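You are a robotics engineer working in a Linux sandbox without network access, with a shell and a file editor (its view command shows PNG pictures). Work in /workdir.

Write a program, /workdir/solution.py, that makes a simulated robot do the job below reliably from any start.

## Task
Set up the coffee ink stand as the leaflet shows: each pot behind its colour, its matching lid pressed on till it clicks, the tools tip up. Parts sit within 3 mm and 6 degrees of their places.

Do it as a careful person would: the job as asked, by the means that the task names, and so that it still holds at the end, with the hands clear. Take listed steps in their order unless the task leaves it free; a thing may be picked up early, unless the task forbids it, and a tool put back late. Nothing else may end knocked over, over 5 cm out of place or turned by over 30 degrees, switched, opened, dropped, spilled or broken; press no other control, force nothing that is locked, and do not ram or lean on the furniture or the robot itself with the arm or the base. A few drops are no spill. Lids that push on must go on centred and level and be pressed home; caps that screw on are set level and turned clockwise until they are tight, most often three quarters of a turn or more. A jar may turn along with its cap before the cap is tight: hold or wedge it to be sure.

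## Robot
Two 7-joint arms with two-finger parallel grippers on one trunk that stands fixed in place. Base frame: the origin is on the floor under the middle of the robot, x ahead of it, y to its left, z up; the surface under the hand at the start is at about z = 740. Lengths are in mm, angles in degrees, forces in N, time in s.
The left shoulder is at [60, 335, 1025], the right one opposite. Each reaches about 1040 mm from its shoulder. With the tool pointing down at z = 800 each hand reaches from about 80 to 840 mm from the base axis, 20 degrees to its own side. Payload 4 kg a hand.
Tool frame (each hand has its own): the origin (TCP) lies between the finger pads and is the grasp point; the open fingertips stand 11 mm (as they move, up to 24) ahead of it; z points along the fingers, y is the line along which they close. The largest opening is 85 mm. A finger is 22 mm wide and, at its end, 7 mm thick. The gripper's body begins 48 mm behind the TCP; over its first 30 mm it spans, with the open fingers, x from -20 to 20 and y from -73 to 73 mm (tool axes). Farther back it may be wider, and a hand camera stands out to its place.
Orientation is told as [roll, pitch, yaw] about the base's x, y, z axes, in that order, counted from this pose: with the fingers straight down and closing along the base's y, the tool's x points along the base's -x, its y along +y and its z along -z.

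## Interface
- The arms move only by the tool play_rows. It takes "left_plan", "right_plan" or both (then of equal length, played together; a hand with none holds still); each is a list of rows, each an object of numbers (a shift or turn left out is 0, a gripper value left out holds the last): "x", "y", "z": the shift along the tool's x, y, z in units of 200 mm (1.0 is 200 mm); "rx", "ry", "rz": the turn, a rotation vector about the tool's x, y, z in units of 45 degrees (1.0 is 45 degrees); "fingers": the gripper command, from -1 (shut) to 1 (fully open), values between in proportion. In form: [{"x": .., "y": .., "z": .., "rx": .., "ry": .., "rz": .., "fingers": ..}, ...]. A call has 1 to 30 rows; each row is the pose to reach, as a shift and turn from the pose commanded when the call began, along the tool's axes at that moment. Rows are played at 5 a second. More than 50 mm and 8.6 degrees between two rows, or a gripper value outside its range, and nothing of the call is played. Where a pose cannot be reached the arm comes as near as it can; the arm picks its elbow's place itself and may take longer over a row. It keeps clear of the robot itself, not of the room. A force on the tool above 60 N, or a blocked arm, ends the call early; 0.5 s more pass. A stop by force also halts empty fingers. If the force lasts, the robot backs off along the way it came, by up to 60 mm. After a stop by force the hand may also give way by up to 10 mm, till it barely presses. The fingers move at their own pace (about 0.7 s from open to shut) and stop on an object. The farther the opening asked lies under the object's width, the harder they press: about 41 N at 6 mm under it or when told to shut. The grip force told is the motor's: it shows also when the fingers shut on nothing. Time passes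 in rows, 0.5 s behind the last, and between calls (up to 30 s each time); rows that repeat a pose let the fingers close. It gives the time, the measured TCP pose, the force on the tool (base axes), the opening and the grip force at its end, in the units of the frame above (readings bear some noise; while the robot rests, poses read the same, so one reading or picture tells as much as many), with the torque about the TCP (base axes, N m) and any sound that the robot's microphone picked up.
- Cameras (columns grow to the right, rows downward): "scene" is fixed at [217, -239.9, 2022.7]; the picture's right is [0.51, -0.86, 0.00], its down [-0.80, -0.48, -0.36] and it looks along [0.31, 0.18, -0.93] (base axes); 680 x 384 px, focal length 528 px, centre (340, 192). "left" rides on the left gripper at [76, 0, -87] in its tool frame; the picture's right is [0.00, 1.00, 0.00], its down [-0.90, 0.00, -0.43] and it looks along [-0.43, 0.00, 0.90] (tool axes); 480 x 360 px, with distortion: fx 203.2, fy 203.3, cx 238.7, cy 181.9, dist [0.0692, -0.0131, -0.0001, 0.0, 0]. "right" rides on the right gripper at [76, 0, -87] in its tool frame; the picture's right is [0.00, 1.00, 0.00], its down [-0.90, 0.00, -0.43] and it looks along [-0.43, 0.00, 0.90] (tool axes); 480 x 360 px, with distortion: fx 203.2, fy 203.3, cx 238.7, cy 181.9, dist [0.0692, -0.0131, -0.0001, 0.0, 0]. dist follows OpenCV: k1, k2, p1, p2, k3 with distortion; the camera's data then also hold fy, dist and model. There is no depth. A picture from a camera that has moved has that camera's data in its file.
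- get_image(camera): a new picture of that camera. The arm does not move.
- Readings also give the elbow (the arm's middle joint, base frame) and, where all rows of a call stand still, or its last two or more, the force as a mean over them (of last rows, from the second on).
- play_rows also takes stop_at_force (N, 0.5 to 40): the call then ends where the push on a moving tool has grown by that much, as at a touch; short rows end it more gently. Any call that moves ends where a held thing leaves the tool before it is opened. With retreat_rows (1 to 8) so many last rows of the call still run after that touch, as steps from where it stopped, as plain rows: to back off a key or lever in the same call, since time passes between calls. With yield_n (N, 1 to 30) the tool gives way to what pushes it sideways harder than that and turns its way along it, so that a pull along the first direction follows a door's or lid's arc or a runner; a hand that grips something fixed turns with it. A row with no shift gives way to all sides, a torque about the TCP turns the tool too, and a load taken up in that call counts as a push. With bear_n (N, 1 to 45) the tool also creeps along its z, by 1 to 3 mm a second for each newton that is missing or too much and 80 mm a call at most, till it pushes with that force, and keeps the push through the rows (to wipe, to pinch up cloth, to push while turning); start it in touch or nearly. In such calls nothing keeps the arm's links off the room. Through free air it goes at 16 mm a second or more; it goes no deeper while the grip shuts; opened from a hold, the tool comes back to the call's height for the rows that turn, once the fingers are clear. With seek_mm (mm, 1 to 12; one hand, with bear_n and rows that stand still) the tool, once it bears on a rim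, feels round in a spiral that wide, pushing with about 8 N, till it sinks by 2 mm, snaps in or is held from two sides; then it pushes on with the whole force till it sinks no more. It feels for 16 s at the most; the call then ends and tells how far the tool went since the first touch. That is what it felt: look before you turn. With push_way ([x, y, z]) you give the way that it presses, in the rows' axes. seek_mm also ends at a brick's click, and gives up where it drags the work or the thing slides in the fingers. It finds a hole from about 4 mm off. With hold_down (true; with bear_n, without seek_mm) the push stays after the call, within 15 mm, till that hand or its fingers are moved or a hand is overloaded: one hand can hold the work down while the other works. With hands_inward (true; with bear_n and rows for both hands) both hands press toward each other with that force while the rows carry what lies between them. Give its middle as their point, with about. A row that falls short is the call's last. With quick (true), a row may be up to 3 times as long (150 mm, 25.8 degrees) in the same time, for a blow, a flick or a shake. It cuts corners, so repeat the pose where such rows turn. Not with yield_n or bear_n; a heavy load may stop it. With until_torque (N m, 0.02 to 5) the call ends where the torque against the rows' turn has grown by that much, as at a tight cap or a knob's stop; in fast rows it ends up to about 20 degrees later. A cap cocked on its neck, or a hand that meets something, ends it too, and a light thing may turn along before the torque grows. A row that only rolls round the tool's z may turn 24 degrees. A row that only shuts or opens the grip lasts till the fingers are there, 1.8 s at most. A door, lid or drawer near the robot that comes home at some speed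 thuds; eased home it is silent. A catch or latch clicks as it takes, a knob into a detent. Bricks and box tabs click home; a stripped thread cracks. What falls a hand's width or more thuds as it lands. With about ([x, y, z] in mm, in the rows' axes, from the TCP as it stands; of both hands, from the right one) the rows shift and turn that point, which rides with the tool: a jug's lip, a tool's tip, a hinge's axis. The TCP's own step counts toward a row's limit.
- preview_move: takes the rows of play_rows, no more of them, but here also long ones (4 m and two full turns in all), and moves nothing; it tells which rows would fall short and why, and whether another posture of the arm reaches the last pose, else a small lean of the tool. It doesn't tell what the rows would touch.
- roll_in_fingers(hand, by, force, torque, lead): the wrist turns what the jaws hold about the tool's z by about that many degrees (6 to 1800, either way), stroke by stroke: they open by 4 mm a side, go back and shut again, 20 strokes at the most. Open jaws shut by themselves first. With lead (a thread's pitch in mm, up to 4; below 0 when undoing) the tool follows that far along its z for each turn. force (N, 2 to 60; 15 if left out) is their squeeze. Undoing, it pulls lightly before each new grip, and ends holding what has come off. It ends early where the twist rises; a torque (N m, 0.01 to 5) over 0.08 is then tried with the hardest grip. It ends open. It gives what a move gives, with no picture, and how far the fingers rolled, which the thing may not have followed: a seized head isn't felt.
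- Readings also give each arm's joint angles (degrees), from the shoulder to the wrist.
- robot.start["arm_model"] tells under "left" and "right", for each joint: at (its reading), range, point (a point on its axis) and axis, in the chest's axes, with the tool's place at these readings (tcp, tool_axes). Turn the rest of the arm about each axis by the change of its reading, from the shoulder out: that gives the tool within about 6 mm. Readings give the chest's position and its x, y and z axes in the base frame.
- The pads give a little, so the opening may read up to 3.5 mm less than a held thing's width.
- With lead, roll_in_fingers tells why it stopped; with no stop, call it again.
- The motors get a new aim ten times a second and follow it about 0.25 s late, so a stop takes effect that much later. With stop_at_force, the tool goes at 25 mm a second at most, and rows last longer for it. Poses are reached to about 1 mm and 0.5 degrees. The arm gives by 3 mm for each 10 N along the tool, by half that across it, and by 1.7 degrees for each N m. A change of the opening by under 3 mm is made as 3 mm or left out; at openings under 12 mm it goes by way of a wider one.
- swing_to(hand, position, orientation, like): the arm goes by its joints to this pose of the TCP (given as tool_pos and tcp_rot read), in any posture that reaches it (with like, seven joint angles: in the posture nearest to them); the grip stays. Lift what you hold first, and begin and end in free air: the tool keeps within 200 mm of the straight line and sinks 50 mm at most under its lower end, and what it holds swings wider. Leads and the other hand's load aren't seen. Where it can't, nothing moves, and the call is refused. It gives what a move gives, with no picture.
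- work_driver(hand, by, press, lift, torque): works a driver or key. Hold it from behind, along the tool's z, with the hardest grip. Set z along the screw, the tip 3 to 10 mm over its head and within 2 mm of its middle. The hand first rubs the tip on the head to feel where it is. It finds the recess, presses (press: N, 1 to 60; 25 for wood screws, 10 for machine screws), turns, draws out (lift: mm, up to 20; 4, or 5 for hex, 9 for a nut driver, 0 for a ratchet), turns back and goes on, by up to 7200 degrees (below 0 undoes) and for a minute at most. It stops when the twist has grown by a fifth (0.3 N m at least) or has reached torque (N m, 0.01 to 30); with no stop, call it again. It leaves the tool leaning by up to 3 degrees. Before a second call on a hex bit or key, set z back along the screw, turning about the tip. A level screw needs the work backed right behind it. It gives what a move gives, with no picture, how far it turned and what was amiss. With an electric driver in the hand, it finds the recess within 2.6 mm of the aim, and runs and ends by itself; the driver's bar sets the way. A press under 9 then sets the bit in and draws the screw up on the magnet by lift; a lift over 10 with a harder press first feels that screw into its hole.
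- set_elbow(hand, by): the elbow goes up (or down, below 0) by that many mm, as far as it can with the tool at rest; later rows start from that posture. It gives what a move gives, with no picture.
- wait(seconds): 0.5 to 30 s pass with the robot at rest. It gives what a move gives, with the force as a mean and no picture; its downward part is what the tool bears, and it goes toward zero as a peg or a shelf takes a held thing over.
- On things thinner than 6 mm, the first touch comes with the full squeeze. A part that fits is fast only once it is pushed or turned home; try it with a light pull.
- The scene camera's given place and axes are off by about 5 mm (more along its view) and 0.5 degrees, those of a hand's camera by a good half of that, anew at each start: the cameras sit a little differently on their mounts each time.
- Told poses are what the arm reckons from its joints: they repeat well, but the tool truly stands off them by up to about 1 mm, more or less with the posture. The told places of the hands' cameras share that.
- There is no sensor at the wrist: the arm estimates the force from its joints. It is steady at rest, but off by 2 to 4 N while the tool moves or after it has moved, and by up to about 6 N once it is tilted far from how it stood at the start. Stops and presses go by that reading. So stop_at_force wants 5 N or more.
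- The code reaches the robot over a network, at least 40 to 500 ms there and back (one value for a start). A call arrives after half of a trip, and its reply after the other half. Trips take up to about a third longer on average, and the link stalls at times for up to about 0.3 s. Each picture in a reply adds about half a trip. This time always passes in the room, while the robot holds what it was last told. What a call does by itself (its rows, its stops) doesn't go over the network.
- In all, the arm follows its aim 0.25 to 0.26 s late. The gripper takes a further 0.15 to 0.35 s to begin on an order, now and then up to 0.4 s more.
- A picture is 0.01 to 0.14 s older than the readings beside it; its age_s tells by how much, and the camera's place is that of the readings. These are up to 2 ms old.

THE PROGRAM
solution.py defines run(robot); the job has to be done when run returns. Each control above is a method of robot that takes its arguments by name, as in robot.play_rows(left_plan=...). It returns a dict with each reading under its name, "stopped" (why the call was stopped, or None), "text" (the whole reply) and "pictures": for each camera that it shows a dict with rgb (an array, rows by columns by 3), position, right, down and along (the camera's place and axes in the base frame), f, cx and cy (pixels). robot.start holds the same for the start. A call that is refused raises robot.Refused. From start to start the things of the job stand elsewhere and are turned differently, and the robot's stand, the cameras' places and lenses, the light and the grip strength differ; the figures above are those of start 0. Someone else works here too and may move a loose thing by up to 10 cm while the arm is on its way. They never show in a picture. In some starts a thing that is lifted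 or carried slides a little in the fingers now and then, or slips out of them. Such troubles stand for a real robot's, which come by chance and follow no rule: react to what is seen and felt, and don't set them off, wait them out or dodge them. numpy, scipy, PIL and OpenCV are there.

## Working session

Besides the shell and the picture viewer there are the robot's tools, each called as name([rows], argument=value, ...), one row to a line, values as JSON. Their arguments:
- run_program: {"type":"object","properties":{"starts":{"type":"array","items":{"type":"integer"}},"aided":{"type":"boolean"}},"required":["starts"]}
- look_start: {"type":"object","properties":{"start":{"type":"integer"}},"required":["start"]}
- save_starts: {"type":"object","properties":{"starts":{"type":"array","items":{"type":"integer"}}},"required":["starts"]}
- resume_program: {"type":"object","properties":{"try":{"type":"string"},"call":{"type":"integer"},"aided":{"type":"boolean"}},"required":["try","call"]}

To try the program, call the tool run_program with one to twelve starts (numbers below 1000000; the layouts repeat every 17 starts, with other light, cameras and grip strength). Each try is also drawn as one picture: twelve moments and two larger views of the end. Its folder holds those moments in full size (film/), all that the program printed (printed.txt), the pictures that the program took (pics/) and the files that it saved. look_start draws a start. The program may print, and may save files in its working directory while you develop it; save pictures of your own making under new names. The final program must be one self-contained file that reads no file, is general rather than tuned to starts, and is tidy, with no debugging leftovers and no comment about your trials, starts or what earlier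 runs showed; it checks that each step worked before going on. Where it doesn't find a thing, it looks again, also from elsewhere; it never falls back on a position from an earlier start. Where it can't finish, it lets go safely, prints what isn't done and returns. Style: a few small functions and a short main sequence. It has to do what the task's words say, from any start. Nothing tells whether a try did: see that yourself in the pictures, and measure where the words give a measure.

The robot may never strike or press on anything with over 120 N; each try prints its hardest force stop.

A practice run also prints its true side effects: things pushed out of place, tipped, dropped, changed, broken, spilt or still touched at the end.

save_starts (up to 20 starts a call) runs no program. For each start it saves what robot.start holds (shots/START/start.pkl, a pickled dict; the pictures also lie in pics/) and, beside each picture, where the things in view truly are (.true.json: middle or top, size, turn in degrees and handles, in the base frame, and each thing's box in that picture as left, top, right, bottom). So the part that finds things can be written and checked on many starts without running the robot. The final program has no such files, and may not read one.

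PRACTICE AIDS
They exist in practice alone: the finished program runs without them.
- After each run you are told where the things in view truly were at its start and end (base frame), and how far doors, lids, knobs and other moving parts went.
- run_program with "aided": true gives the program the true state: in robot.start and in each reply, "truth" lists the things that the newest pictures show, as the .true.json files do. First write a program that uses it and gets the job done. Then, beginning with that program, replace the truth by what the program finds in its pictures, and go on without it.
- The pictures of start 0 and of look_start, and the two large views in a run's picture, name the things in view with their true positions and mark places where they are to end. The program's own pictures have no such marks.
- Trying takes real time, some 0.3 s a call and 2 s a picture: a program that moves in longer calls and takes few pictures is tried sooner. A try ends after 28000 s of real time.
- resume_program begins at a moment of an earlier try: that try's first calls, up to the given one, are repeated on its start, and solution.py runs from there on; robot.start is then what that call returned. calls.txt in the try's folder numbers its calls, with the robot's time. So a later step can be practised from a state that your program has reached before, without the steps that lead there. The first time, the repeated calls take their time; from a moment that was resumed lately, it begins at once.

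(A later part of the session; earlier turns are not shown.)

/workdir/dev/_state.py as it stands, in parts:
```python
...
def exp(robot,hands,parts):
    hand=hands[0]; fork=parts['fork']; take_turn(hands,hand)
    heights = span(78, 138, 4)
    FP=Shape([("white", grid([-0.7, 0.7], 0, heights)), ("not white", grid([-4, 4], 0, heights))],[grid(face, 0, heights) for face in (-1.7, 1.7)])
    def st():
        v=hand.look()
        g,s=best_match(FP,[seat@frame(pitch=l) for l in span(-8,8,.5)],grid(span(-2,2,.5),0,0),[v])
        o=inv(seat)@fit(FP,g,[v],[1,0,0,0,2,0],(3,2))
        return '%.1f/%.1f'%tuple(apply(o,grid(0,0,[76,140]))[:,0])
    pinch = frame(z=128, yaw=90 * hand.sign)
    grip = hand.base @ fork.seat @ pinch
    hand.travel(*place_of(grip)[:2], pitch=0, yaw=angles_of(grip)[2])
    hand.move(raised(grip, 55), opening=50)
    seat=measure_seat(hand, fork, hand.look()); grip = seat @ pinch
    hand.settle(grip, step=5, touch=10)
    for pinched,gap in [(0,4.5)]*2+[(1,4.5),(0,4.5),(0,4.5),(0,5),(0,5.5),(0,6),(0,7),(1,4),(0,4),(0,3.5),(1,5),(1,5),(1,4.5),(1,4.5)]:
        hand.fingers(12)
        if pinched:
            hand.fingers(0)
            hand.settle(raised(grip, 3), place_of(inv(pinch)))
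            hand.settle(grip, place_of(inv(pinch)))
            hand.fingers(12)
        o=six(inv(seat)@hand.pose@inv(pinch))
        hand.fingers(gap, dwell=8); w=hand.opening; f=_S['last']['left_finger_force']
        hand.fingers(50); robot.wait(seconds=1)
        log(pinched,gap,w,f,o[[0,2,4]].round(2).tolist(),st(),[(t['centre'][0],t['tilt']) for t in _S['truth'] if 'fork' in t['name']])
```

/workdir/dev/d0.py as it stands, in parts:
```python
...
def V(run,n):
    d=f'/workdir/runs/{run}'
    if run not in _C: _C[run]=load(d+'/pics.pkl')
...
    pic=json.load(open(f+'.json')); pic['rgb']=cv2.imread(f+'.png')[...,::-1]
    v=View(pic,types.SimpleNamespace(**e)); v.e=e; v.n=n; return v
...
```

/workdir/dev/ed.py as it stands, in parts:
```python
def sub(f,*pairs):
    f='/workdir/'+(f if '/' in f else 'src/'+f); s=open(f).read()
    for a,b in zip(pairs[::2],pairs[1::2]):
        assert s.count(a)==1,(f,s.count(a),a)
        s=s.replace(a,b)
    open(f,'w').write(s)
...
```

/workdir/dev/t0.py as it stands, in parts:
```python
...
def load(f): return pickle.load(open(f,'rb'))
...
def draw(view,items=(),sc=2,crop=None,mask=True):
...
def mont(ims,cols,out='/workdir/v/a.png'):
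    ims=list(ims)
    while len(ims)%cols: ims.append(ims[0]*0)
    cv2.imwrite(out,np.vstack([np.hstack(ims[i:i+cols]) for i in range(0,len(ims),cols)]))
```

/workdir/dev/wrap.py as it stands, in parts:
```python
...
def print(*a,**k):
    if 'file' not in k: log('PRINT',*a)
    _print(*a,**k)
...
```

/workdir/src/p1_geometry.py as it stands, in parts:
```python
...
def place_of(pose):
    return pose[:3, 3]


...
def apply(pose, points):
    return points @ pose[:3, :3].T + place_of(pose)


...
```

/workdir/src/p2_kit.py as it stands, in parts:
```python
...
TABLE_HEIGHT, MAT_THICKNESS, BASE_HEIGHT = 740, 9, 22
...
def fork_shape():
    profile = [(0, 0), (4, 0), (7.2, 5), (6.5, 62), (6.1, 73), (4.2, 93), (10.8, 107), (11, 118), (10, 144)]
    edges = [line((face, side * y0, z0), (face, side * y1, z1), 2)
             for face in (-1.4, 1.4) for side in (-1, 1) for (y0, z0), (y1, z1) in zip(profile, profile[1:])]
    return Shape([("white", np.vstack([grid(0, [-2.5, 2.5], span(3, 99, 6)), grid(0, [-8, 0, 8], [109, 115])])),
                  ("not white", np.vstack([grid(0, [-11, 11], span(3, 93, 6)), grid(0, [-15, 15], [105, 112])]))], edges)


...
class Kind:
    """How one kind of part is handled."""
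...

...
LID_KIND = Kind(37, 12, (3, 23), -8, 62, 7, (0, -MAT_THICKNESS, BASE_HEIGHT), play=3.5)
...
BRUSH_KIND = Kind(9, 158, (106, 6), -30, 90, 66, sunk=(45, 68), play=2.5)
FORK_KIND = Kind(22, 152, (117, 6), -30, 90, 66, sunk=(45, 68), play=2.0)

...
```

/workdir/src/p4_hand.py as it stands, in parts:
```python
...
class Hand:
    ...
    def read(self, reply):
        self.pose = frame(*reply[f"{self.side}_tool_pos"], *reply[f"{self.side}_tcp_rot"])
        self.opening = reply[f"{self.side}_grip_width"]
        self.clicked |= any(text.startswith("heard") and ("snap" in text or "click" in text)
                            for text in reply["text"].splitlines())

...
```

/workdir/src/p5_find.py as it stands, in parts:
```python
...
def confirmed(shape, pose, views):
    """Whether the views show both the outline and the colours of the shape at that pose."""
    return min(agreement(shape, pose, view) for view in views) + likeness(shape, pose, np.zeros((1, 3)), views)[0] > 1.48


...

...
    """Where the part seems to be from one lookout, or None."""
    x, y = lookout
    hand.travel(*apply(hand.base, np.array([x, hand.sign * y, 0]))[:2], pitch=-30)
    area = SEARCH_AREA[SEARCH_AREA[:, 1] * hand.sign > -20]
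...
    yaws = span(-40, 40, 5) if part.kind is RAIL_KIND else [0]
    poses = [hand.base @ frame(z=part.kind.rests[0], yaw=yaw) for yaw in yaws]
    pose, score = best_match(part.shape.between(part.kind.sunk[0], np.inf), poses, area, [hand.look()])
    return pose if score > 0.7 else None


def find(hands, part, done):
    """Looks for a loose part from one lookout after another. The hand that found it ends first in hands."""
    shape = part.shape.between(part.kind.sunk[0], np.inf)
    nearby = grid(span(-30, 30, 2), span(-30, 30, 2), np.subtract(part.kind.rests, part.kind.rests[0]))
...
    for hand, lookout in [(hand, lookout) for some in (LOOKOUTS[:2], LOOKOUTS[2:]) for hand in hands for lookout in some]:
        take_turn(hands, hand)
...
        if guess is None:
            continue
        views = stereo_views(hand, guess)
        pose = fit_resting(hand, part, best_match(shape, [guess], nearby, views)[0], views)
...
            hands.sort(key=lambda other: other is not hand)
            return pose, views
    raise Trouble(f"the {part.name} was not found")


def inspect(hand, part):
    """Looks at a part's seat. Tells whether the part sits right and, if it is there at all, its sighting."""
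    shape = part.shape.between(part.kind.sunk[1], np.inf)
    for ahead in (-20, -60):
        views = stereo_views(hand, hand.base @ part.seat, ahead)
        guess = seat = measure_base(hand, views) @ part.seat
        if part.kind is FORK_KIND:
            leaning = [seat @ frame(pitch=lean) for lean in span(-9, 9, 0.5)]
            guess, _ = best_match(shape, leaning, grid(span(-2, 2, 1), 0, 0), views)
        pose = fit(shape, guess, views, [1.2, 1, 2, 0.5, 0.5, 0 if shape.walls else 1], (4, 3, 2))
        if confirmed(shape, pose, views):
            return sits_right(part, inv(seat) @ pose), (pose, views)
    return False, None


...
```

```bash
cd /workdir; cat src/p6_work.py; cat dev/wrap.py dev/drop.py dev/d0.py dev/ed.py dev/res.sh
```

```text
# ---------------------------------------------------------------- handling

LANE = 40       # parts are carried along the stand this far behind their seats
NUDGES = [(0, 0), (1.3, 0), (-1.3, 0), (0, 1.3), (0, -1.3), (2.6, 0), (-2.6, 0),
          (1.5, 1.5), (-1.5, -1.5), (1.5, -1.5), (-1.5, 1.5)]


def grip_on(hand, part, pose):
    """The hand's pose in the frame of a part that it is to take."""
    height, ahead = part.kind.grip
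    if part.kind is RAIL_KIND:
        lean = np.interp(hand.sign * pose[1, 3], [40, 160], [30, 12])   # towards the shoulder, for reach
        lowest = 2 + 11 * np.sin(np.radians(lean)) - (inv(hand.base) @ pose)[2, 3]
        return frame(z=max(height, lowest), pitch=lean, yaw=90 * hand.sign) @ frame(z=ahead)
    return frame(z=height, pitch=part.kind.pitch) @ frame(z=ahead)


def roomiest_turn(pose, views):
    """Turns the pose of a round part so that the fingers come down on bare mat."""
    footprints = grid([-12, 0, 12], [-40, -34, -28, 28, 34, 40], 8)

    def room(yaw):
        points = apply(pose @ frame(yaw=yaw), footprints)
        return np.any([view.shows("mat", view.pixels(points)) for view in views], 0).mean() - abs(yaw) / 200

    return pose @ frame(yaw=max(span(-45, 45, 15), key=room))


def holds(hand, part):
    return -4.5 < hand.opening - part.kind.width < 3


def pick(hand, part, pose, views):
    """Grips the part and gives its pose in the hand's frame."""
    shape = part.shape.between(part.kind.sunk[0], np.inf)
    if part.kind in (POT_KIND, LID_KIND):
        pose = roomiest_turn(pose, views)
    grip = grip_on(hand, part, pose)
    _, pitch, yaw = angles_of(pose @ grip)
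    hand.travel(pose[0, 3] - 60, pose[1, 3], pitch, yaw)
    for height, options in ((65, {"opening": part.kind.width + 22}), (0, {"step": 5, "touch": 10})):
        hand.settle(raised(pose @ grip, height), **options)
        views = views + [hand.look()]
        pose = fit_resting(hand, part, pose, views)
        if agreement(shape, pose, views[-1]) < 0.6:
            raise Trouble(f"the {part.name} is no longer where it was")
    hand.settle(pose @ grip)
    hand.fingers(0)
    if not holds(hand, part):
        raise Trouble(f"the fingers did not get the {part.name}")
    return inv(hand.pose) @ pose


def regauge(hand, part, hold, view):
    """The part's pose in the hand now; it may have slid."""
    if not holds(hand, part):
        raise Trouble(f"the {part.name} slipped out of the fingers")
    shape, pose = part.shape.between(0, 90), hand.pose @ hold
    slack = [0.7, 0.5, 2, 0.5, 0, 0.5] if part.kind is RAIL_KIND else [0.15, 0.7, 2, 0, 0, 0]
    fits = {slide: fit(shape, pose @ frame(z=-slide), [view], slack, (4, 3, 2)) for slide in range(0, 19, 3)}

    def merit(slide):
        colours = likeness(shape, fits[slide], np.zeros((1, 3)), [view])[0]
        return agreement(shape, fits[slide], view) + 0.3 * colours - 0.003 * slide

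    return inv(hand.pose) @ fits[max(fits, key=merit)]


def carry(hand, part, hold, goal):
    """Lifts the held part and takes it along the lane till it is abreast of the goal."""
    lane = part.seat[0, 3] + LANE
    _, y, z = place_of(inv(hand.base) @ hand.pose @ hold)
    hand.rise(part.kind.lift - z, step=15)
    for along in (y, (inv(hand.base) @ goal)[1, 3]):
        now = regauge(hand, part, hold, hand.look())
        hand.move(hand.base @ frame(lane, along, part.kind.lift) @ inv(now), step=25)


def look_past(hand, part, hold):
    """A picture in which the held part is blanked out."""
    view = hand.look()
    view.hide(apply(hand.pose @ regauge(hand, part, hold, view), np.vstack(part.shape.edges)), margin=8)
    return view


def insert(hand, part, hold, seat):
    """Lowers the held part into a seat; where it meets the rim, tries again a little aside."""
    now, depth = regauge(hand, part, hold, hand.look()), part.kind.depth
    hand.move(raised(seat, part.kind.lift - (inv(hand.base) @ seat)[2, 3]) @ inv(now), step=25)
    for x, y in NUDGES:
        now = regauge(hand, part, hold, hand.look())
        hand.settle(seat @ frame(x, y, depth + 6) @ inv(now), place_of(now), step=15)
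        hand.rise(-(inv(seat) @ hand.pose @ hold)[2, 3] - 4, step=5, touch=7)
        if min((inv(seat) @ hand.pose @ held)[2, 3] for held in (hold, now)) < part.kind.stuck_above:
            return
        hand.move(seat @ frame(x, y, depth + 12) @ inv(now), step=10)
    raise Trouble(f"the {part.name} does not go into its place")


def transfer(hand, part, pose, views):
    """Takes the part to its seat and lets go of it there; failing that, puts it back."""
    hold = pick(hand, part, pose, views)
    home = hand.pose @ hold
    try:
        carry(hand, part, hold, hand.base @ part.seat)
        insert(hand, part, hold, measure_seat(hand, part, look_past(hand, part, hold)))
    except Trouble:
        if holds(hand, part):
            carry(hand, part, hold, home)
            insert(hand, part, hold, home)
        raise
    finally:
        hand.fingers(part.kind.width + 11)
        hand.rise(30, step=15)


def press_lid(hand, lid):
    """Presses on the middle of a lid with the shut fingertips, harder each time, till it clicks."""
    hand.move(hand.base @ lid.seat @ frame(z=55), opening=0)
    hand.settle(hand.base @ lid.seat @ frame(z=46))
    for force in (12, 20, 28, 34, 40):
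        hand.rise(-14 - 0.6 * force, step=4, touch=force)
        if hand.clicked:
            break
    hand.rise(40)
    if not hand.clicked:
        raise Trouble(f"the {lid.name} did not click")


def stand_upright(hand, fork):
    """Pinches the fork by its faces, sets it squarely on its foot in the middle of its hole and eases off."""
    pinch = frame(z=128, yaw=90 * hand.sign)
    grip = hand.base @ fork.seat @ pinch
    hand.travel(*place_of(grip)[:2], pitch=0, yaw=angles_of(grip)[2])
    hand.move(raised(grip, 55), opening=50)
    grip = measure_base(hand, [hand.look()]) @ fork.seat @ pinch
    hand.settle(grip, step=5, touch=10)
    hand.fingers(12)
    hand.fingers(0)
    hand.settle(raised(grip, 3), place_of(inv(pinch)))
    hand.rise(-4, step=2, touch=5)
    hand.fingers(6, dwell=6)
    hand.fingers(14)
    hand.fingers(50)
    hand.rise(55, step=20)


def straighten(hands, fork):
    """The flat fork can lean in its round hole; stands it up till it stays upright."""
    for _ in range(12):
        right, sighting = inspect(hands[0], fork)
        if right or not sighting:
            return
        hands.sort(key=lambda hand: -hand.sign * (hand.base @ fork.seat)[1, 3])
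        take_turn(hands, hands[0])
        stand_upright(hands[0], fork)


# ---------------------------------------------------------------- the job

def install(hands, part, done, sighting=None):
    """Puts one part in its place and makes sure by eye, and of a lid by ear, that it sits there."""
    for hand in hands:
        hand.clicked = False
    for _ in range(8):
        pose, views = sighting or find(hands, part, done)
        try:
            transfer(hands[0], part, pose, views)
            if part.kind is LID_KIND:
                press_lid(hands[0], part)
            if part.kind is FORK_KIND and not inspect(hands[0], part)[0]:
                straighten(hands, part)
        except Trouble as trouble:
            print(f"{part.name}: {trouble}; looking again")
            follow_base(hands)
        right, sighting = inspect(hands[0], part)
        if right and (part.kind is not LID_KIND or hands[0].clicked):
            return
    raise Trouble(f"the {part.name} could not be put in its place")


def survey(hands):
    """Finds and measures the base, and gives the leaflet's steps for the colours on it."""
    base = find_base(hands)
    for hand in hands:
        hand.base = base
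    for hand in reversed(hands):
        take_turn(hands, hand)
        calibrate(hand)
    return leaflet_steps(read_labels(hands[0]))


def still_right(hands, part, done):
    """A last look at a part. A tool that has shifted is set in again."""
    right, sighting = inspect(hands[0], part)
    if not right and part.onto.kind is RAIL_KIND:
        install(hands, part, done, sighting)
        return True
    return right


def withdraw(hand):
    try:
        if hand.base is not None:
            hand.park()
    except Trouble as trouble:
        print(f"The {hand.side} hand could not be parked: {trouble}.")


def run(robot):
    hands = [Hand(robot, "left"), Hand(robot, "right")]
    steps, done = leaflet_steps(dict(zip(INKS, POCKET_YS))), []
    try:
        steps = survey(hands)
        for part in steps:
            install(hands, part, done)
            done.append(part)
        for part in steps:
            if part.kind not in (POT_KIND, POST_KIND):      # the lids and the rail vouch for what is under them
                done.remove(part)
                done += [part] if still_right(hands, part, done) else []
    except Trouble as trouble:
        print(f"Stopped: {trouble}.")
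    for hand in hands:
        withdraw(hand)
    left = [part.name for part in steps if part not in done]
    print(f"Not in place: {', '.join(left)}." if left else "The stand is set up.")


# ======== development wrapper: logging only
import pickle, traceback, functools
np.set_printoptions(suppress=True,precision=1,linewidth=200)
_LOG=open('log.txt','w'); _S=dict(n=0,t=0,truth={},held=None,rel=None,part=None,hands=None,pics={},recs=[])
def log(*a): print(f"[{_S['n']} {_S['t']:.0f}s]",*a,file=_LOG,flush=True)
def six(P): return None if P is None else np.r_[place_of(P),angles_of(P)]
class _Spy:
    def __init__(s,r): s.r=r; s.start=r.start; s.Refused=r.Refused
    def __getattr__(s,name):
        def call(**kw):
            _S['n']+=1
            try: r=getattr(s.r,name)(**kw)
            except s.Refused as e: log('REFUSED',name,str(e)[:200]); raise
            _S['t']=r.get('t',_S['t']); _S['last']=r
            if r.get('truth'): _S['truth']=r['truth']
            if name!='get_image':
                side=kw.get('hand') or ('left' if 'left_plan' in kw else 'right')
                ex=[l[:150] for l in r['text'].split('\n') if l and not l.startswith(('t:','left_','right_','chest','left joints','right joints')) and 'as was asked' not in l]
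                if ex: log('  msg',side,r.get(side+'_tool_pos'),ex)
                if _S['held'] and r.get('truth') and side+'_tool_pos' in r:
                    H=frame(*r[side+'_tool_pos'],*r[side+'_tcp_rot']); c=[t for t in r['truth'] if _S['held'] in t['name'].split()[-1]]
                    if c:
                        t=min(c,key=lambda t:norm(t['centre']-place_of(H)))
                        Y=frame(*place_of(H),yaw=angles_of(H)[2])
                        rel=np.r_[apply(inv(Y),np.array(t['centre'])),t['tilt'],r[side+'_grip_width']]
                        if _S['rel'] is None: _S['rel']=rel; _S['t0']=r['t']
                        if abs(rel-_S['rel']).max()>2.2: log('  SLIP',_S['held'],f"{r['t']-_S['t0']:.1f}s after grip, at",place_of(H),'change',rel-_S['rel'],'now',t['centre'],t['tilt'],t['yaw'],'touch' if 'stop_at_force' in kw else ''); _S['rel']=rel
            return r
        return call
def _after(name,fn,owner=None):
    old=getattr(owner,name) if owner else globals()[name]
    @functools.wraps(old)
    def new(*a,**k):
        r=old(*a,**k); fn(r,*a,**k); return r
    setattr(owner,name,new) if owner else globals().__setitem__(name,new)
def _before(name,fn,owner=None):
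    old=getattr(owner,name) if owner else globals()[name]
    def new(*a,**k):
        fn(*a,**k); return old(*a,**k)
    setattr(owner,name,new) if owner else globals().__setitem__(name,new)
def _tr(part,P):
    c=[t for t in _S['truth'] if part.name.split()[-1]==t['name'].split()[-1]]
    if not c: return ''
    t=min(c,key=lambda t:norm(t['centre']-place_of(P))); return f"true-this {np.r_[t['centre'][:2],t['foot_top_z'][0]]-place_of(P)} tilt {t['tilt']}"
def _look(v,h):
    v.n=_S['n']; _S['pics'][v.n]=dict(side=h.side,mount=h.mount,balance=h.balance,pose=h.pose,opening=h.opening,base=h.base,truth=_S['truth'],part=_S['part'])
_after('look',_look,Hand)
def _bm(r,shape,poses,shifts,views): _S['bm']=r; len(views)==1 and len(shifts)>5000 and log('  match',six(r[0])[[0,1,2,5]],round(r[1],2))
_after('best_match',_bm)
_after('measure_seat',lambda r,h,part,v:log('  sight',v.n,six(inv(h.base@part.seat)@r),round(agreement(part.onto.shape,r@inv(part.seat)@part.onto.seat,v),2)))
_before('still_right',lambda h,p,d:p.name=='black lid' and log('== final'))
def _me(r,shape,pose,views):
    log('  confirm',r,[v.n for v in views],'score',round(likeness(shape,pose,np.zeros((1,3)),views)[0],2),place_of(pose),[round(float(agreement(shape,pose,v)),2) for v in views])
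_after('confirmed',_me)
_after('calibrate',lambda r,h:log('calib',h.side,six(h.base),six(h.mount),h.balance*100))
_after('read_labels',lambda r,h:log('labels',r))
def _in(hands,part,done,s=None): _S['part']=part.name; _S['hands']=hands; log('==',part.name)
_before('install',_in)
def _pk(r,h,part,*a): log('  picked',h.side,six(h.pose@r),'w',h.opening,'f',_S['last'].get(h.side+'_finger_force'),_tr(part,h.pose@r)); _S['held']=part.name.split()[-1]; _S['rel']=None; _S['hold0']=r
_after('pick',_pk)
def _fi(h,opening,**k):
    if opening>0: _S['held']=None
_before('fingers',_fi,Hand)
_after('regauge',lambda r,h,part,hold,v:log('  hold',six(inv(_S['hold0'])@r),round(agreement(part.shape.between(0,90),h.pose@r,v),2)))
def _ins(h,part,hold,seat): _S['pics'][max(_S['pics'])].update(seat=seat,hold=hold); _S['seat']=seat; _S['hold']=hold
_before('insert',_ins)
def _ri(r,h,height,**k):
    if k.get('touch') and height<0: log('  down',k['touch'],r,place_of(inv(_S['seat'])@h.pose@_S['hold']) if _S['held'] else place_of(h.pose),'F',_S['last'][h.side+'_force'])
_after('rise',_ri,Hand)
_after('sits_right',lambda r,part,o:_S.__setitem__('off',o))
_after('inspect',lambda r,h,part:log('  SEAT',part.name,six(_S['off']) if r[1] else None,r[0],_tr(part,h.base@part.seat)))
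import sys as _sys
_MV=open('moves.txt','w')
def _mv(r,h,goal,*a,**k):
    f=_sys._getframe(2); names=[]
    while f and len(names)<3:
        if f.f_code.co_name!='new': names.append(f.f_code.co_name)
        f=f.f_back
    print(_S['n'],h.side[0],'<'.join(names),k.get('touch') or '','STOP' if r else '',np.r_[place_of(h.pose)-place_of(h.aim)],angles_of(h.pose@inv(h.aim)).round(2).tolist(),file=_MV,flush=True)
_after('move',_mv,Hand)
_run=run
_print=print
def print(*a,**k):
    if 'file' not in k: log('PRINT',*a)
    _print(*a,**k)
def run(robot):
    try: _run(_Spy(robot))
    except Exception: log(traceback.format_exc()); _print(traceback.format_exc()[-100:])
    log('end'); pickle.dump(_S['pics'],open('pics.pkl','wb'))

# ======== development only: let go of parts on purpose
_D=dict(count=None,done=set(),rng=None,which=None)
def _arm(r,h,part,*a,**k):
    if _D['rng'] is None: _D['rng']=np.random.default_rng(int(abs(h.pose[0,3])*1000)+globals().get('_SEED',0))
    _D['count']=None
    if part.name not in _D['done'] and any(w in part.name for w in _WHICH): _D['done'].add(part.name); _D['count']=_D['rng'].choice([1,2,2,2,3])
_after('pick',_arm)
_move0=Hand.move
def _dropmove(h,goal,*a,**k):
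    if _D['count'] is not None and _S['held']:
        if _D['count']==0:
            _D['count']=None; s=_D['rng'].uniform(0,.85); mid=h.aim.copy(); mid[:3,3]+=s*(goal[:3,3]-mid[:3,3])
            _move0(h,mid); _S['held']=None; log('  DROP at',place_of(inv(h.base)@mid))
            try: _move0(h,goal,opening=h.opening+25,step=25)
            finally: _move0(h,h.aim,opening=0)
            raise Trouble('dropped on purpose')
        _D['count']-=1
    return _move0(h,goal,*a,**k)
Hand.move=_dropmove
exec(open('/workdir/dev/t0.py').read())
import json,types
for f in sorted(glob.glob('/workdir/src/p[4-9]_*.py')): exec(compile(open(f).read(),f,'exec'))
_C={}
def V(run,n):
    d=f'/workdir/runs/{run}'
    if run not in _C: _C[run]=load(d+'/pics.pkl')
    e=_C[run][n]; f=sorted(glob.glob(d+'/pics/*.png'),key=lambda f:int(f.split('/')[-1].split('_')[0]))[list(_C[run]).index(n)-len(_C[run])][:-4]
    pic=json.load(open(f+'.json')); pic['rgb']=cv2.imread(f+'.png')[...,::-1]
    v=View(pic,types.SimpleNamespace(**e)); v.e=e; v.n=n; return v
PARTS={p.name:p for p in leaflet_steps(dict(zip(INKS,POCKET_YS)))}
def groups(shape,pose,views):
    return [(c,[round(float(v.shows(c,v.pixels(apply(pose,turned(p,eye_bearing(shape,pose,np.zeros(3),v))))).mean()),2) for v in views]) for c,p in shape.spots]
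def crop(v,shape,P,z,sc=5,size=(320,320)): return draw(v,[(shape,P)] if shape else [],sc=sc,crop=(apply(P,np.array([0,0,z])),size))
def sub(f,*pairs):
    f='/workdir/'+(f if '/' in f else 'src/'+f); s=open(f).read()
    for a,b in zip(pairs[::2],pairs[1::2]):
        assert s.count(a)==1,(f,s.count(a),a)
        s=s.replace(a,b)
    open(f,'w').write(s)
def cut(f,start,end,new):
    f='/workdir/'+(f if '/' in f else 'src/'+f); s=open(f).read()
    i=s.index(start); j=s.index(end,i+1) if end else len(s)
    open(f,'w').write(s[:i]+new+s[j:])
#!/bin/bash
# res.sh run experiment.py : builds solution.py for resume_program; experiment defines exp(robot,hands,parts)
cd /workdir
python3 - "$1" > dev/_state.py <<'P'
import sys,pickle
d=pickle.load(open(f'/workdir/runs/{sys.argv[1]}/pics.pkl','rb')); st={}
for n,e in d.items():
    if e['part']: st.setdefault(e['side'],{k:e[k].tolist() for k in ('mount','balance','base')})
print('_ST=',st)
print('''
def _run(robot):
    robot.start=dict(robot.wait(seconds=0.5)); robot.start['pictures']={s:robot.r.get_image(camera=s)['pictures'][s] for s in ('left','right')}
    hands=[Hand(robot,s) for s in ('left','right')]
    for h in hands:
        for k,v in _ST[h.side].items(): setattr(h,k,np.array(v))
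    exp(robot,hands,{p.name:p for p in leaflet_steps(dict(zip(INKS,POCKET_YS)))})
''')
P
cat $2 >> dev/_state.py; dev/build.sh dev/_state.py
```

View /workdir/v/a.png

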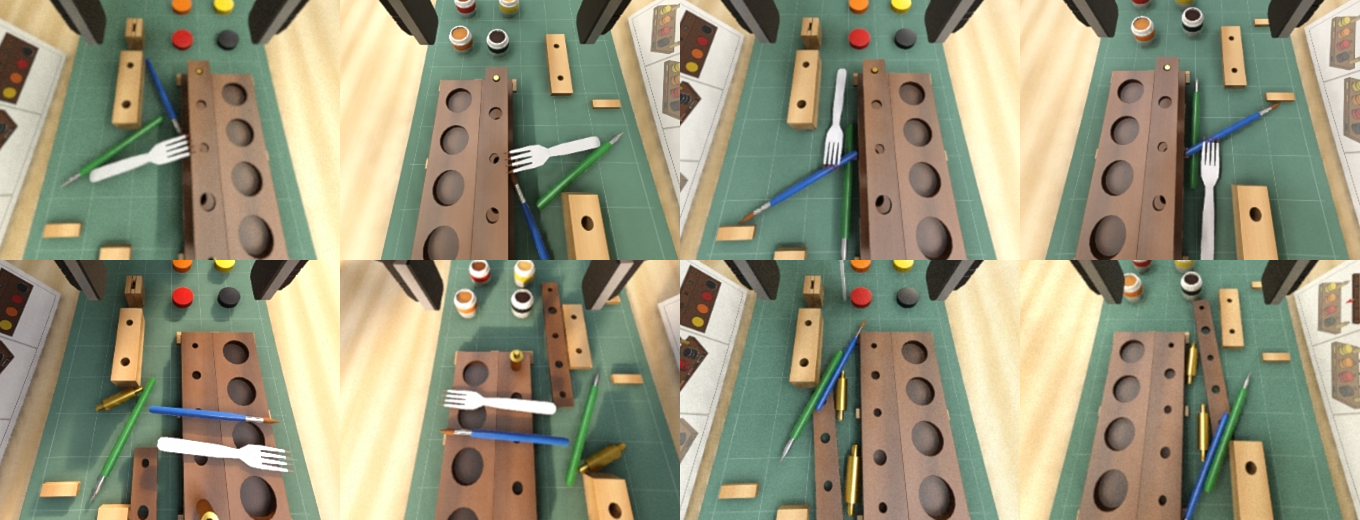

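```bash
cd /workdir/dev; cat > /tmp/e.py <<'EOF'
exec(open('/workdir/dev/ed.py').read())
sub('p2_kit.py','for face in (-1.7, 1.7)','for face in (-1.4, 1.4)','play=2.1','play=2.0',
    'POT_KIND = Kind(35, 38, (26, 17), -15, 54, 14, (0, -MAT_THICKNESS, BASE_HEIGHT), (0, 14))',
    'POT_KIND = Kind(35, 38, (26, 17), -15, 54, 14, (0, -MAT_THICKNESS, 8, BASE_HEIGHT), (0, 14))')
sub('p5_find.py','''def spot(hand, part, lookout, done):''','''def spot(hand, part, lookout, ruled_out):''',
'''    for twin in done:
        if twin.shape is part.shape:
            area = area[norm(area[:, :2] - place_of(twin.seat)[:2], axis=1) > 35]
''','''    for place in ruled_out:
        area = area[norm(area[:, :2] - place[:2], axis=1) > 35]
''',
'''    for hand, lookout in [(hand''','''    twins = [place_of(twin.seat) for twin in done if twin.shape is part.shape]
    for hand, lookout in [(hand''',
'guess = spot(hand, part, lookout, done)','guess = spot(hand, part, lookout, twins)',
'''        if confirmed(shape, pose, views):
            hands.sort''','''        place = place_of(inv(hand.base) @ pose)
        if confirmed(shape, pose, views) and all(norm((place - twin)[:2]) > 12 for twin in twins):
            hands.sort''')
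sub('p6_work.py','if part.kind is FORK_KIND and not inspect(hands[0], part)[0]:','if part.kind is FORK_KIND:')
EOF
python3 /tmp/e.py && ./build.sh clean; cat t0.py; cat x3.py
```

```text
868 solution.py
import pickle,glob,time,sys
for f in ('p1_geometry','p2_kit','p3_vision'): exec(compile(open(f'/workdir/src/{f}.py').read(),f,'exec'))
np.set_printoptions(precision=2,suppress=True,linewidth=180)
def load(f): return pickle.load(open(f,'rb'))
def mk(d,mount=np.eye(4)):
    H=np.eye(4); H[:3,:3]=d['R']@np.diag([-1,1,-1.]); H[:3,3]=d['p']
    v=View(d['pic'],mount,H,d['w']); v.truth=d['truth']; v.H=H; return v
def six(P): return np.r_[place_of(P),angles_of(P)]
def draw(view,items=(),sc=2,crop=None,mask=True):
    im=view.rgb.astype(np.uint8)[...,::-1].copy()
    im=cv2.resize(im,None,fx=sc,fy=sc,interpolation=cv2.INTER_CUBIC)
    if mask:
        c,_=cv2.findContours(cv2.resize(view.clear.astype(np.uint8),None,fx=sc,fy=sc),cv2.RETR_LIST,cv2.CHAIN_APPROX_NONE); cv2.drawContours(im,c,-1,(255,255,0))
    for sh,P in items:
        pts,found,_=sighted_edges(sh,P,view,2.5); px=view.pixels(apply(P,pts))
        for a,b in zip(px,found):
            cv2.circle(im,tuple(((a+.5)*sc).astype(int).tolist()),1,(255,0,255) if norm(a-b)<1.3 else (255,128,0),-1)
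    if crop is not None:
        c=(view.pixels(np.array(crop[0],float))+.5)*sc; im=cv2.getRectSubPix(im,crop[1],tuple(map(float,c.round())))
    return im[::-1,::-1].copy()
def mont(ims,cols,out='/workdir/v/a.png'):
    ims=list(ims)
    while len(ims)%cols: ims.append(ims[0]*0)
    cv2.imwrite(out,np.vstack([np.hstack(ims[i:i+cols]) for i in range(0,len(ims),cols)]))
_WHICH=('post','rail','pen','brush','fork')
def _run(robot):
    hands = [Hand(robot, "left"), Hand(robot, "right")]
    steps=survey(hands)[8:]; done=[]
    full=round(hands[0].base[1,3]/50)%2==0
    for part in steps:
        if full and part.onto.kind is None:
            _D['done'].add(part.name); install(hands,part,done); done.append(part); continue
        _S['part']=part.name
        try: transfer(hands[0] if 0 else None,part,0,0) if 0 else (lambda s:transfer(hands[0],part,*s))(find(hands,part,done))
        except Trouble as t: log(part.name,t)
    _S['part']='over'
    for hand in hands:
        take_turn(hands,hand)
        for x,y in ((20,130),(110,130),(65,50)):
            hand.travel(*apply(hand.base,np.array([x,hand.sign*y,0]))[:2],pitch=0,yaw=90*hand.sign); hand.look()
            log(six(hand.pose))
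        log([(t['name'],t['centre'],t['tilt'],t['yaw']) for t in _S['truth'] if t['name'].split()[-1] in _WHICH])
```

run_program(starts=[100,101,102,103])

```text
start 100: the program ran to its end; ended at 888 s after 659 calls; force stops 0; side effects: none; picture: runs/027_start100/film.png
truly, at the start (base frame, mm): pale coffee ink pot middle [615.0, 170.0, 768.0], turned -90.0 degrees; light coffee ink pot middle [535.0, 90.0, 768.0], turned -90.0 degrees; strong coffee ink pot middle [547.0, 171.0, 768.0], turned 57.0 degrees; dark coffee ink pot middle [629.0, 100.0, 768.0], turned -79.0 degrees; rail post middle [695.0, 80.0, 784.0], turned -90.0 degrees; rail post middle [695.0, 20.0, 784.0], turned -90.0 degrees; tool rail middle [760.0, 50.0, 762.0], turned -90.0 degrees; inking fork middle [695.0, -290.0, 825.0], turned -90.0 degrees; wash brush middle [695.0, -220.0, 828.0], turned -90.0 degrees; dip pen middle [695.0, -160.0, 826.0], turned -90.0 degrees; pot lid middle [535.0, -370.0, 755.0], turned -90.0 degrees; pot lid middle [615.0, -370.0, 755.0], turned -90.0 degrees; pot lid middle [615.0, -290.0, 755.0], turned -90.0 degrees; pot lid middle [535.0, -290.0, 755.0], turned -90.0 degrees; ink stand base middle [565.0, -100.0, 760.0], turned -90.0 degrees; ink stand project board middle [635.0, -100.0, 764.0], turned -90.0 degrees
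truly, at the end (base frame, mm): pale coffee ink pot middle [542.0, -17.0, 776.0], turned -90.0 degrees; light coffee ink pot middle [541.0, -72.0, 776.0], turned -90.0 degrees; strong coffee ink pot middle [541.0, -128.0, 776.0], turned 56.0 degrees; dark coffee ink pot middle [541.0, -182.0, 776.0], turned -79.0 degrees; rail post middle [600.0, -9.0, 792.0], turned -90.0 degrees; rail post middle [600.0, -193.0, 792.0], turned -90.0 degrees; tool rail middle [599.0, -101.0, 818.0], turned -90.0 degrees; inking fork middle [599.0, -53.0, 833.0], turned -90.0 degrees; wash brush middle [599.0, -101.0, 836.0], turned -90.0 degrees; dip pen middle [599.0, -149.0, 834.0], turned -90.0 degrees; pot lid middle [542.0, -17.0, 794.0], turned -90.0 degrees; pot lid middle [541.0, -72.0, 794.0], turned -90.0 degrees; pot lid middle [541.0, -128.0, 794.0], turned -90.0 degrees; pot lid middle [541.0, -182.0, 794.0], turned -90.0 degrees; yellow t-shirt middle [669.0, -633.0, 774.0], its own corners (two of the hem, then the upper outer ends) [[738.0, -633.0, 742.0], [681.0, -633.0, 741.0], [641.0, -539.0, 741.0], [728.0, -715.0, 745.0]], the middle of its top edge [578.0, -627.0, 741.0], 21% lying open; ink stand base middle [565.0, -100.0, 760.0], turned -90.0 degrees
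The stand is set up.

start 101: the program ran to its end; ended at 719 s after 642 calls; force stops 0; side effects: none; picture: runs/027_start101/film.png
truly, at the start (base frame, mm): pale coffee ink pot middle [615.0, 220.0, 768.0], turned -90.0 degrees; light coffee ink pot middle [535.0, 140.0, 768.0], turned -90.0 degrees; strong coffee ink pot middle [524.0, 208.0, 768.0], turned -5.0 degrees; dark coffee ink pot middle [627.0, 140.0, 768.0], turned 93.0 degrees; rail post middle [695.0, 130.0, 784.0], turned -90.0 degrees; rail post middle [695.0, 70.0, 784.0], turned -90.0 degrees; tool rail middle [760.0, 100.0, 762.0], turned -90.0 degrees; inking fork middle [695.0, -240.0, 825.0], turned -90.0 degrees; wash brush middle [695.0, -170.0, 828.0], turned -90.0 degrees; dip pen middle [695.0, -110.0, 826.0], turned -90.0 degrees; pot lid middle [535.0, -320.0, 755.0], turned -90.0 degrees; pot lid middle [615.0, -320.0, 755.0], turned -90.0 degrees; pot lid middle [615.0, -240.0, 755.0], turned -90.0 degrees; pot lid middle [535.0, -240.0, 755.0], turned -90.0 degrees; ink stand base middle [565.0, -50.0, 760.0], turned -90.0 degrees; ink stand project board middle [635.0, -50.0, 764.0], turned -90.0 degrees
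truly, at the end (base frame, mm): pale coffee ink pot middle [541.0, 32.0, 776.0], turned -90.0 degrees; light coffee ink pot middle [542.0, -23.0, 776.0], turned -90.0 degrees; strong coffee ink pot middle [542.0, -78.0, 776.0], turned -4.0 degrees; dark coffee ink pot middle [542.0, -133.0, 776.0], turned 94.0 degrees; rail post middle [600.0, -143.0, 792.0], turned -90.0 degrees; rail post middle [600.0, 41.0, 792.0], turned -90.0 degrees; tool rail middle [600.0, -51.0, 818.0], turned -90.0 degrees; inking fork middle [599.0, -3.0, 833.0], turned -90.0 degrees; wash brush middle [599.0, -51.0, 836.0], turned -90.0 degrees; dip pen middle [599.0, -99.0, 834.0], turned -89.0 degrees; pot lid middle [541.0, 32.0, 795.0], turned -90.0 degrees; pot lid middle [542.0, -23.0, 794.0], turned -90.0 degrees; pot lid middle [542.0, -78.0, 794.0], turned -90.0 degrees; pot lid middle [542.0, -133.0, 794.0], turned -90.0 degrees; yellow t-shirt middle [669.0, -583.0, 774.0], its own corners (two of the hem, then the upper outer ends) [[738.0, -583.0, 742.0], [681.0, -583.0, 741.0], [641.0, -489.0, 741.0], [728.0, -665.0, 745.0]], the middle of its top edge [578.0, -577.0, 741.0], 21% lying open; ink stand base middle [566.0, -50.0, 760.0], turned -90.0 degrees
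The stand is set up.

start 102: the program ran to its end; ended at 748 s after 687 calls; force stops 0; side effects: none; picture: runs/027_start102/film.png
truly, at the start (base frame, mm): pale coffee ink pot middle [615.0, 170.0, 768.0], turned -90.0 degrees; light coffee ink pot middle [535.0, 90.0, 768.0], turned -90.0 degrees; strong coffee ink pot middle [535.0, 170.0, 768.0], turned -90.0 degrees; dark coffee ink pot middle [596.0, 83.0, 768.0], turned 35.0 degrees; rail post middle [695.0, 80.0, 784.0], turned -90.0 degrees; rail post middle [695.0, 20.0, 784.0], turned -90.0 degrees; tool rail middle [760.0, 50.0, 762.0], turned -90.0 degrees; inking fork middle [695.0, -290.0, 825.0], turned -90.0 degrees; wash brush middle [695.0, -220.0, 828.0], turned -90.0 degrees; dip pen middle [695.0, -160.0, 826.0], turned -90.0 degrees; pot lid middle [535.0, -370.0, 755.0], turned -90.0 degrees; pot lid middle [615.0, -370.0, 755.0], turned -90.0 degrees; pot lid middle [615.0, -290.0, 755.0], turned -90.0 degrees; pot lid middle [535.0, -290.0, 755.0], turned -90.0 degrees; ink stand base middle [565.0, -100.0, 760.0], turned -90.0 degrees; ink stand project board middle [635.0, -100.0, 764.0], turned -90.0 degrees
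truly, at the end (base frame, mm): strong coffee ink pot middle [542.0, -127.0, 776.0], turned -90.0 degrees; dark coffee ink pot middle [541.0, -182.0, 776.0], turned 34.0 degrees; rail post middle [600.0, -192.0, 792.0], turned -90.0 degrees; rail post middle [600.0, -8.0, 792.0], turned -90.0 degrees; tool rail middle [599.0, -100.0, 818.0], turned -90.0 degrees; inking fork middle [598.0, -52.0, 833.0], turned -90.0 degrees; wash brush middle [599.0, -100.0, 836.0], turned -90.0 degrees; dip pen middle [599.0, -147.0, 834.0], turned -90.0 degrees; pot lid middle [542.0, -17.0, 794.0], turned -90.0 degrees; pot lid middle [541.0, -72.0, 794.0], turned -90.0 degrees; pot lid middle [542.0, -127.0, 794.0], turned -90.0 degrees; pot lid middle [541.0, -182.0, 794.0], turned -90.0 degrees; yellow t-shirt middle [669.0, -633.0, 774.0], its own corners (two of the hem, then the upper outer ends) [[738.0, -633.0, 742.0], [681.0, -633.0, 741.0], [641.0, -539.0, 741.0], [728.0, -715.0, 745.0]], the middle of its top edge [578.0, -627.0, 741.0], 21% lying open; ink stand base middle [565.0, -100.0, 760.0], turned -90.0 degrees
The stand is set up.

start 103: the program ran to its end; ended at 863 s after 682 calls; force stops 0; side effects: none; picture: runs/027_start103/film.png
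truly, at the start (base frame, mm): pale coffee ink pot middle [615.0, 270.0, 768.0], turned -90.0 degrees; light coffee ink pot middle [549.0, 190.0, 768.0], turned 165.0 degrees; strong coffee ink pot middle [535.0, 270.0, 768.0], turned -90.0 degrees; dark coffee ink pot middle [630.0, 209.0, 768.0], turned -56.0 degrees; rail post middle [695.0, 180.0, 784.0], turned -90.0 degrees; rail post middle [695.0, 120.0, 784.0], turned -90.0 degrees; tool rail middle [760.0, 150.0, 762.0], turned -90.0 degrees; inking fork middle [695.0, -190.0, 825.0], turned -90.0 degrees; wash brush middle [695.0, -120.0, 828.0], turned -90.0 degrees; dip pen middle [695.0, -60.0, 826.0], turned -90.0 degrees; pot lid middle [535.0, -270.0, 755.0], turned -90.0 degrees; pot lid middle [615.0, -270.0, 755.0], turned -90.0 degrees; pot lid middle [615.0, -190.0, 755.0], turned -90.0 degrees; pot lid middle [535.0, -190.0, 755.0], turned -90.0 degrees; ink stand base middle [565.0, 0.0, 760.0], turned -90.0 degrees; ink stand project board middle [635.0, 0.0, 764.0], turned -90.0 degrees
truly, at the end (base frame, mm): pale coffee ink pot middle [541.0, 83.0, 776.0], turned -90.0 degrees; light coffee ink pot middle [541.0, 28.0, 776.0], turned 168.0 degrees; strong coffee ink pot middle [542.0, -27.0, 776.0], turned -90.0 degrees; dark coffee ink pot middle [542.0, -82.0, 776.0], turned -58.0 degrees; rail post middle [599.0, 92.0, 792.0], turned -90.0 degrees; rail post middle [599.0, -92.0, 792.0], turned -90.0 degrees; tool rail middle [599.0, -1.0, 818.0], turned -90.0 degrees; inking fork middle [600.0, 48.0, 833.0], turned -90.0 degrees; wash brush middle [599.0, 0.0, 836.0], turned -79.0 degrees; dip pen middle [600.0, -48.0, 834.0], turned -90.0 degrees; pot lid middle [541.0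, 83.0, 794.0], turned -90.0 degrees; pot lid middle [541.0, 28.0, 794.0], turned -89.0 degrees; pot lid middle [542.0, -27.0, 794.0], turned -90.0 degrees; pot lid middle [542.0, -82.0, 794.0], turned -90.0 degrees; yellow t-shirt middle [669.0, -533.0, 774.0], its own corners (two of the hem, then the upper outer ends) [[738.0, -533.0, 742.0], [681.0, -533.0, 741.0], [641.0, -439.0, 741.0], [728.0, -615.0, 745.0]], the middle of its top edge [578.0, -527.0, 741.0], 21% lying open; ink stand base middle [565.0, 0.0, 760.0], turned -90.0 degrees
orange pot: the left arm fell short (stopped in row 5 (left hand): the held thing left the tool); looking again
The stand is set up.
```

```bash
cd /workdir; grep -l . runs/0{1,2}*/printed.txt | wc -l; grep -H -i "left the tool\|slipped" runs/*/printed.txt | cut -c1-110; cd dev; cat > d7.py <<'EOF'
exec(open('d0.py').read())
runs=sorted(g.split('/')[-1] for g in glob.glob('/workdir/runs/026_*'))
ims=[]
for r in runs:
    d=load(f'/workdir/runs/{r}/pics.pkl'); ns=[n for n,e in d.items() if e['part']=='over']
    print(r,ns,place_of(d[ns[0]]['base']))
    T={}
    for n in ns:
        for t in d[n]['truth']:
            if t['name'].split()[-1] in ('post','pen','brush','fork','rail'): T[(t['name'],round(t['centre'][1]/20))]=t
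    for t in T.values(): print('  ',t['name'],apply(inv(d[ns[0]]['base']),np.array(t['centre'])).round(),t['tilt'],t['yaw'])
print(t)
EOF
python3 d7.py
```

```text
44
runs/012_start8/printed.txt:the right arm fell short: stopped in row 3 (right hand): the held thing left the t
runs/013_start8/printed.txt:the left arm fell short: stopped in row 4 (left hand): the held thing left the too
runs/013_start8/printed.txt:the right arm fell short: stopped in row 5 (right hand): the held thing left the t
runs/021_start16/printed.txt:orange lid: the right arm fell short: stopped in row 6 (right hand): the held thi
runs/025_start23/printed.txt:right post: the left arm fell short (stopped in row 7 (left hand): the held thing
runs/025_start24/printed.txt:orange pot: the left arm fell short (stopped in row 5 (left hand): the held thing
runs/025_start24/printed.txt:right post: the left arm fell short (stopped in row 5 (left hand): the held thing
runs/027_start103/printed.txt:orange pot: the left arm fell short (stopped in row 5 (left hand): the held thin
026_start17 [254, 256, 258, 261, 263, 265] [567.13 -99.57 751.12]
   rail post [32. 92. 41.] 0 -90.0
   rail post [ 33. -92.  41.] 0 -90.0
   tool rail [32. -1. 67.] 0 -90.0
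   inking fork [108.  11.  36.] 61 -79.0
   wash brush [ 78. -79.  13.] 81 33.0
   dip pen [144.  -5.   2.] 90 -55.0
026_start18 [240, 242, 244, 247, 249, 251] [563.35   0.03 748.58]
   rail post [36. 92. 43.] 0 -90.0
   rail post [ 36. -92.  44.] 0 -90.0
   tool rail [36.  0. 69.] 0 -90.0
   inking fork [ 86. -56.  12.] 84 -3.0
   wash brush [129.  35.   9.] 95 -56.0
   dip pen [71. 37.  5.] 90 177.0
026_start20 [214, 216, 218, 221, 223, 225] [ 563.83 -150.24  748.91]
   rail post [35. 93. 43.] 0 -105.0
   rail post [140. -18.   8.] 90 -65.0
   tool rail [ 99. 149.   4.] 180 -89.0
   inking fork [ 9. 42. 24.] 90 -96.0
   wash brush [18.  4. 26.] 90 -94.0
   dip pen [128.  24.   5.] 90 155.0
026_start27 [212, 214, 216, 219, 221, 223] [566.61 -49.85 749.08]
   rail post [63. 69.  8.] 90 -5.0
   rail post [ 79. -24.   8.] 90 179.0
   tool rail [92. 77.  5.] 0 -83.0
   inking fork [  80. -189.   76.] 1 -90.0
   wash brush [ 76. -74.  13.] 92 -28.0
   dip pen [115. -15.  15.] 90 154.0
{'name': 'dip pen', 'centre': [682.0, -65.0, 764.0], 'size': [11.0, 11.0, 154.0], 'yaw': 154.0, 'tilt': 90, 'foot_top_z': [758.0, 771.0]}
```

```bash
cd /workdir/dev; cat > d8.py <<'EOF'
exec(open('d0.py').read())
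ims=[]
for r,n in (('026_start17',256),('026_start18',244),('026_start20',218),('026_start27',216)):
    v=V(r,n)
    for nm in ('pen','brush'):
        t=[t for t in v.e['truth'] if t['name'].endswith(nm)][0]
        ims.append(draw(v,[],sc=3,crop=(t['centre'],(400,400))))
mont(ims,4)
EOF
python3 d8.py; ls ../runs/026_start18/film | head -20
```

```text
00_0s.png
01_16s.png
02_42s.png
03_62s.png
04_78s.png
05_103s.png
06_122s.png
07_153s.png
08_181s.png
09_216s.png
10_270s.png
11_302s.png
```

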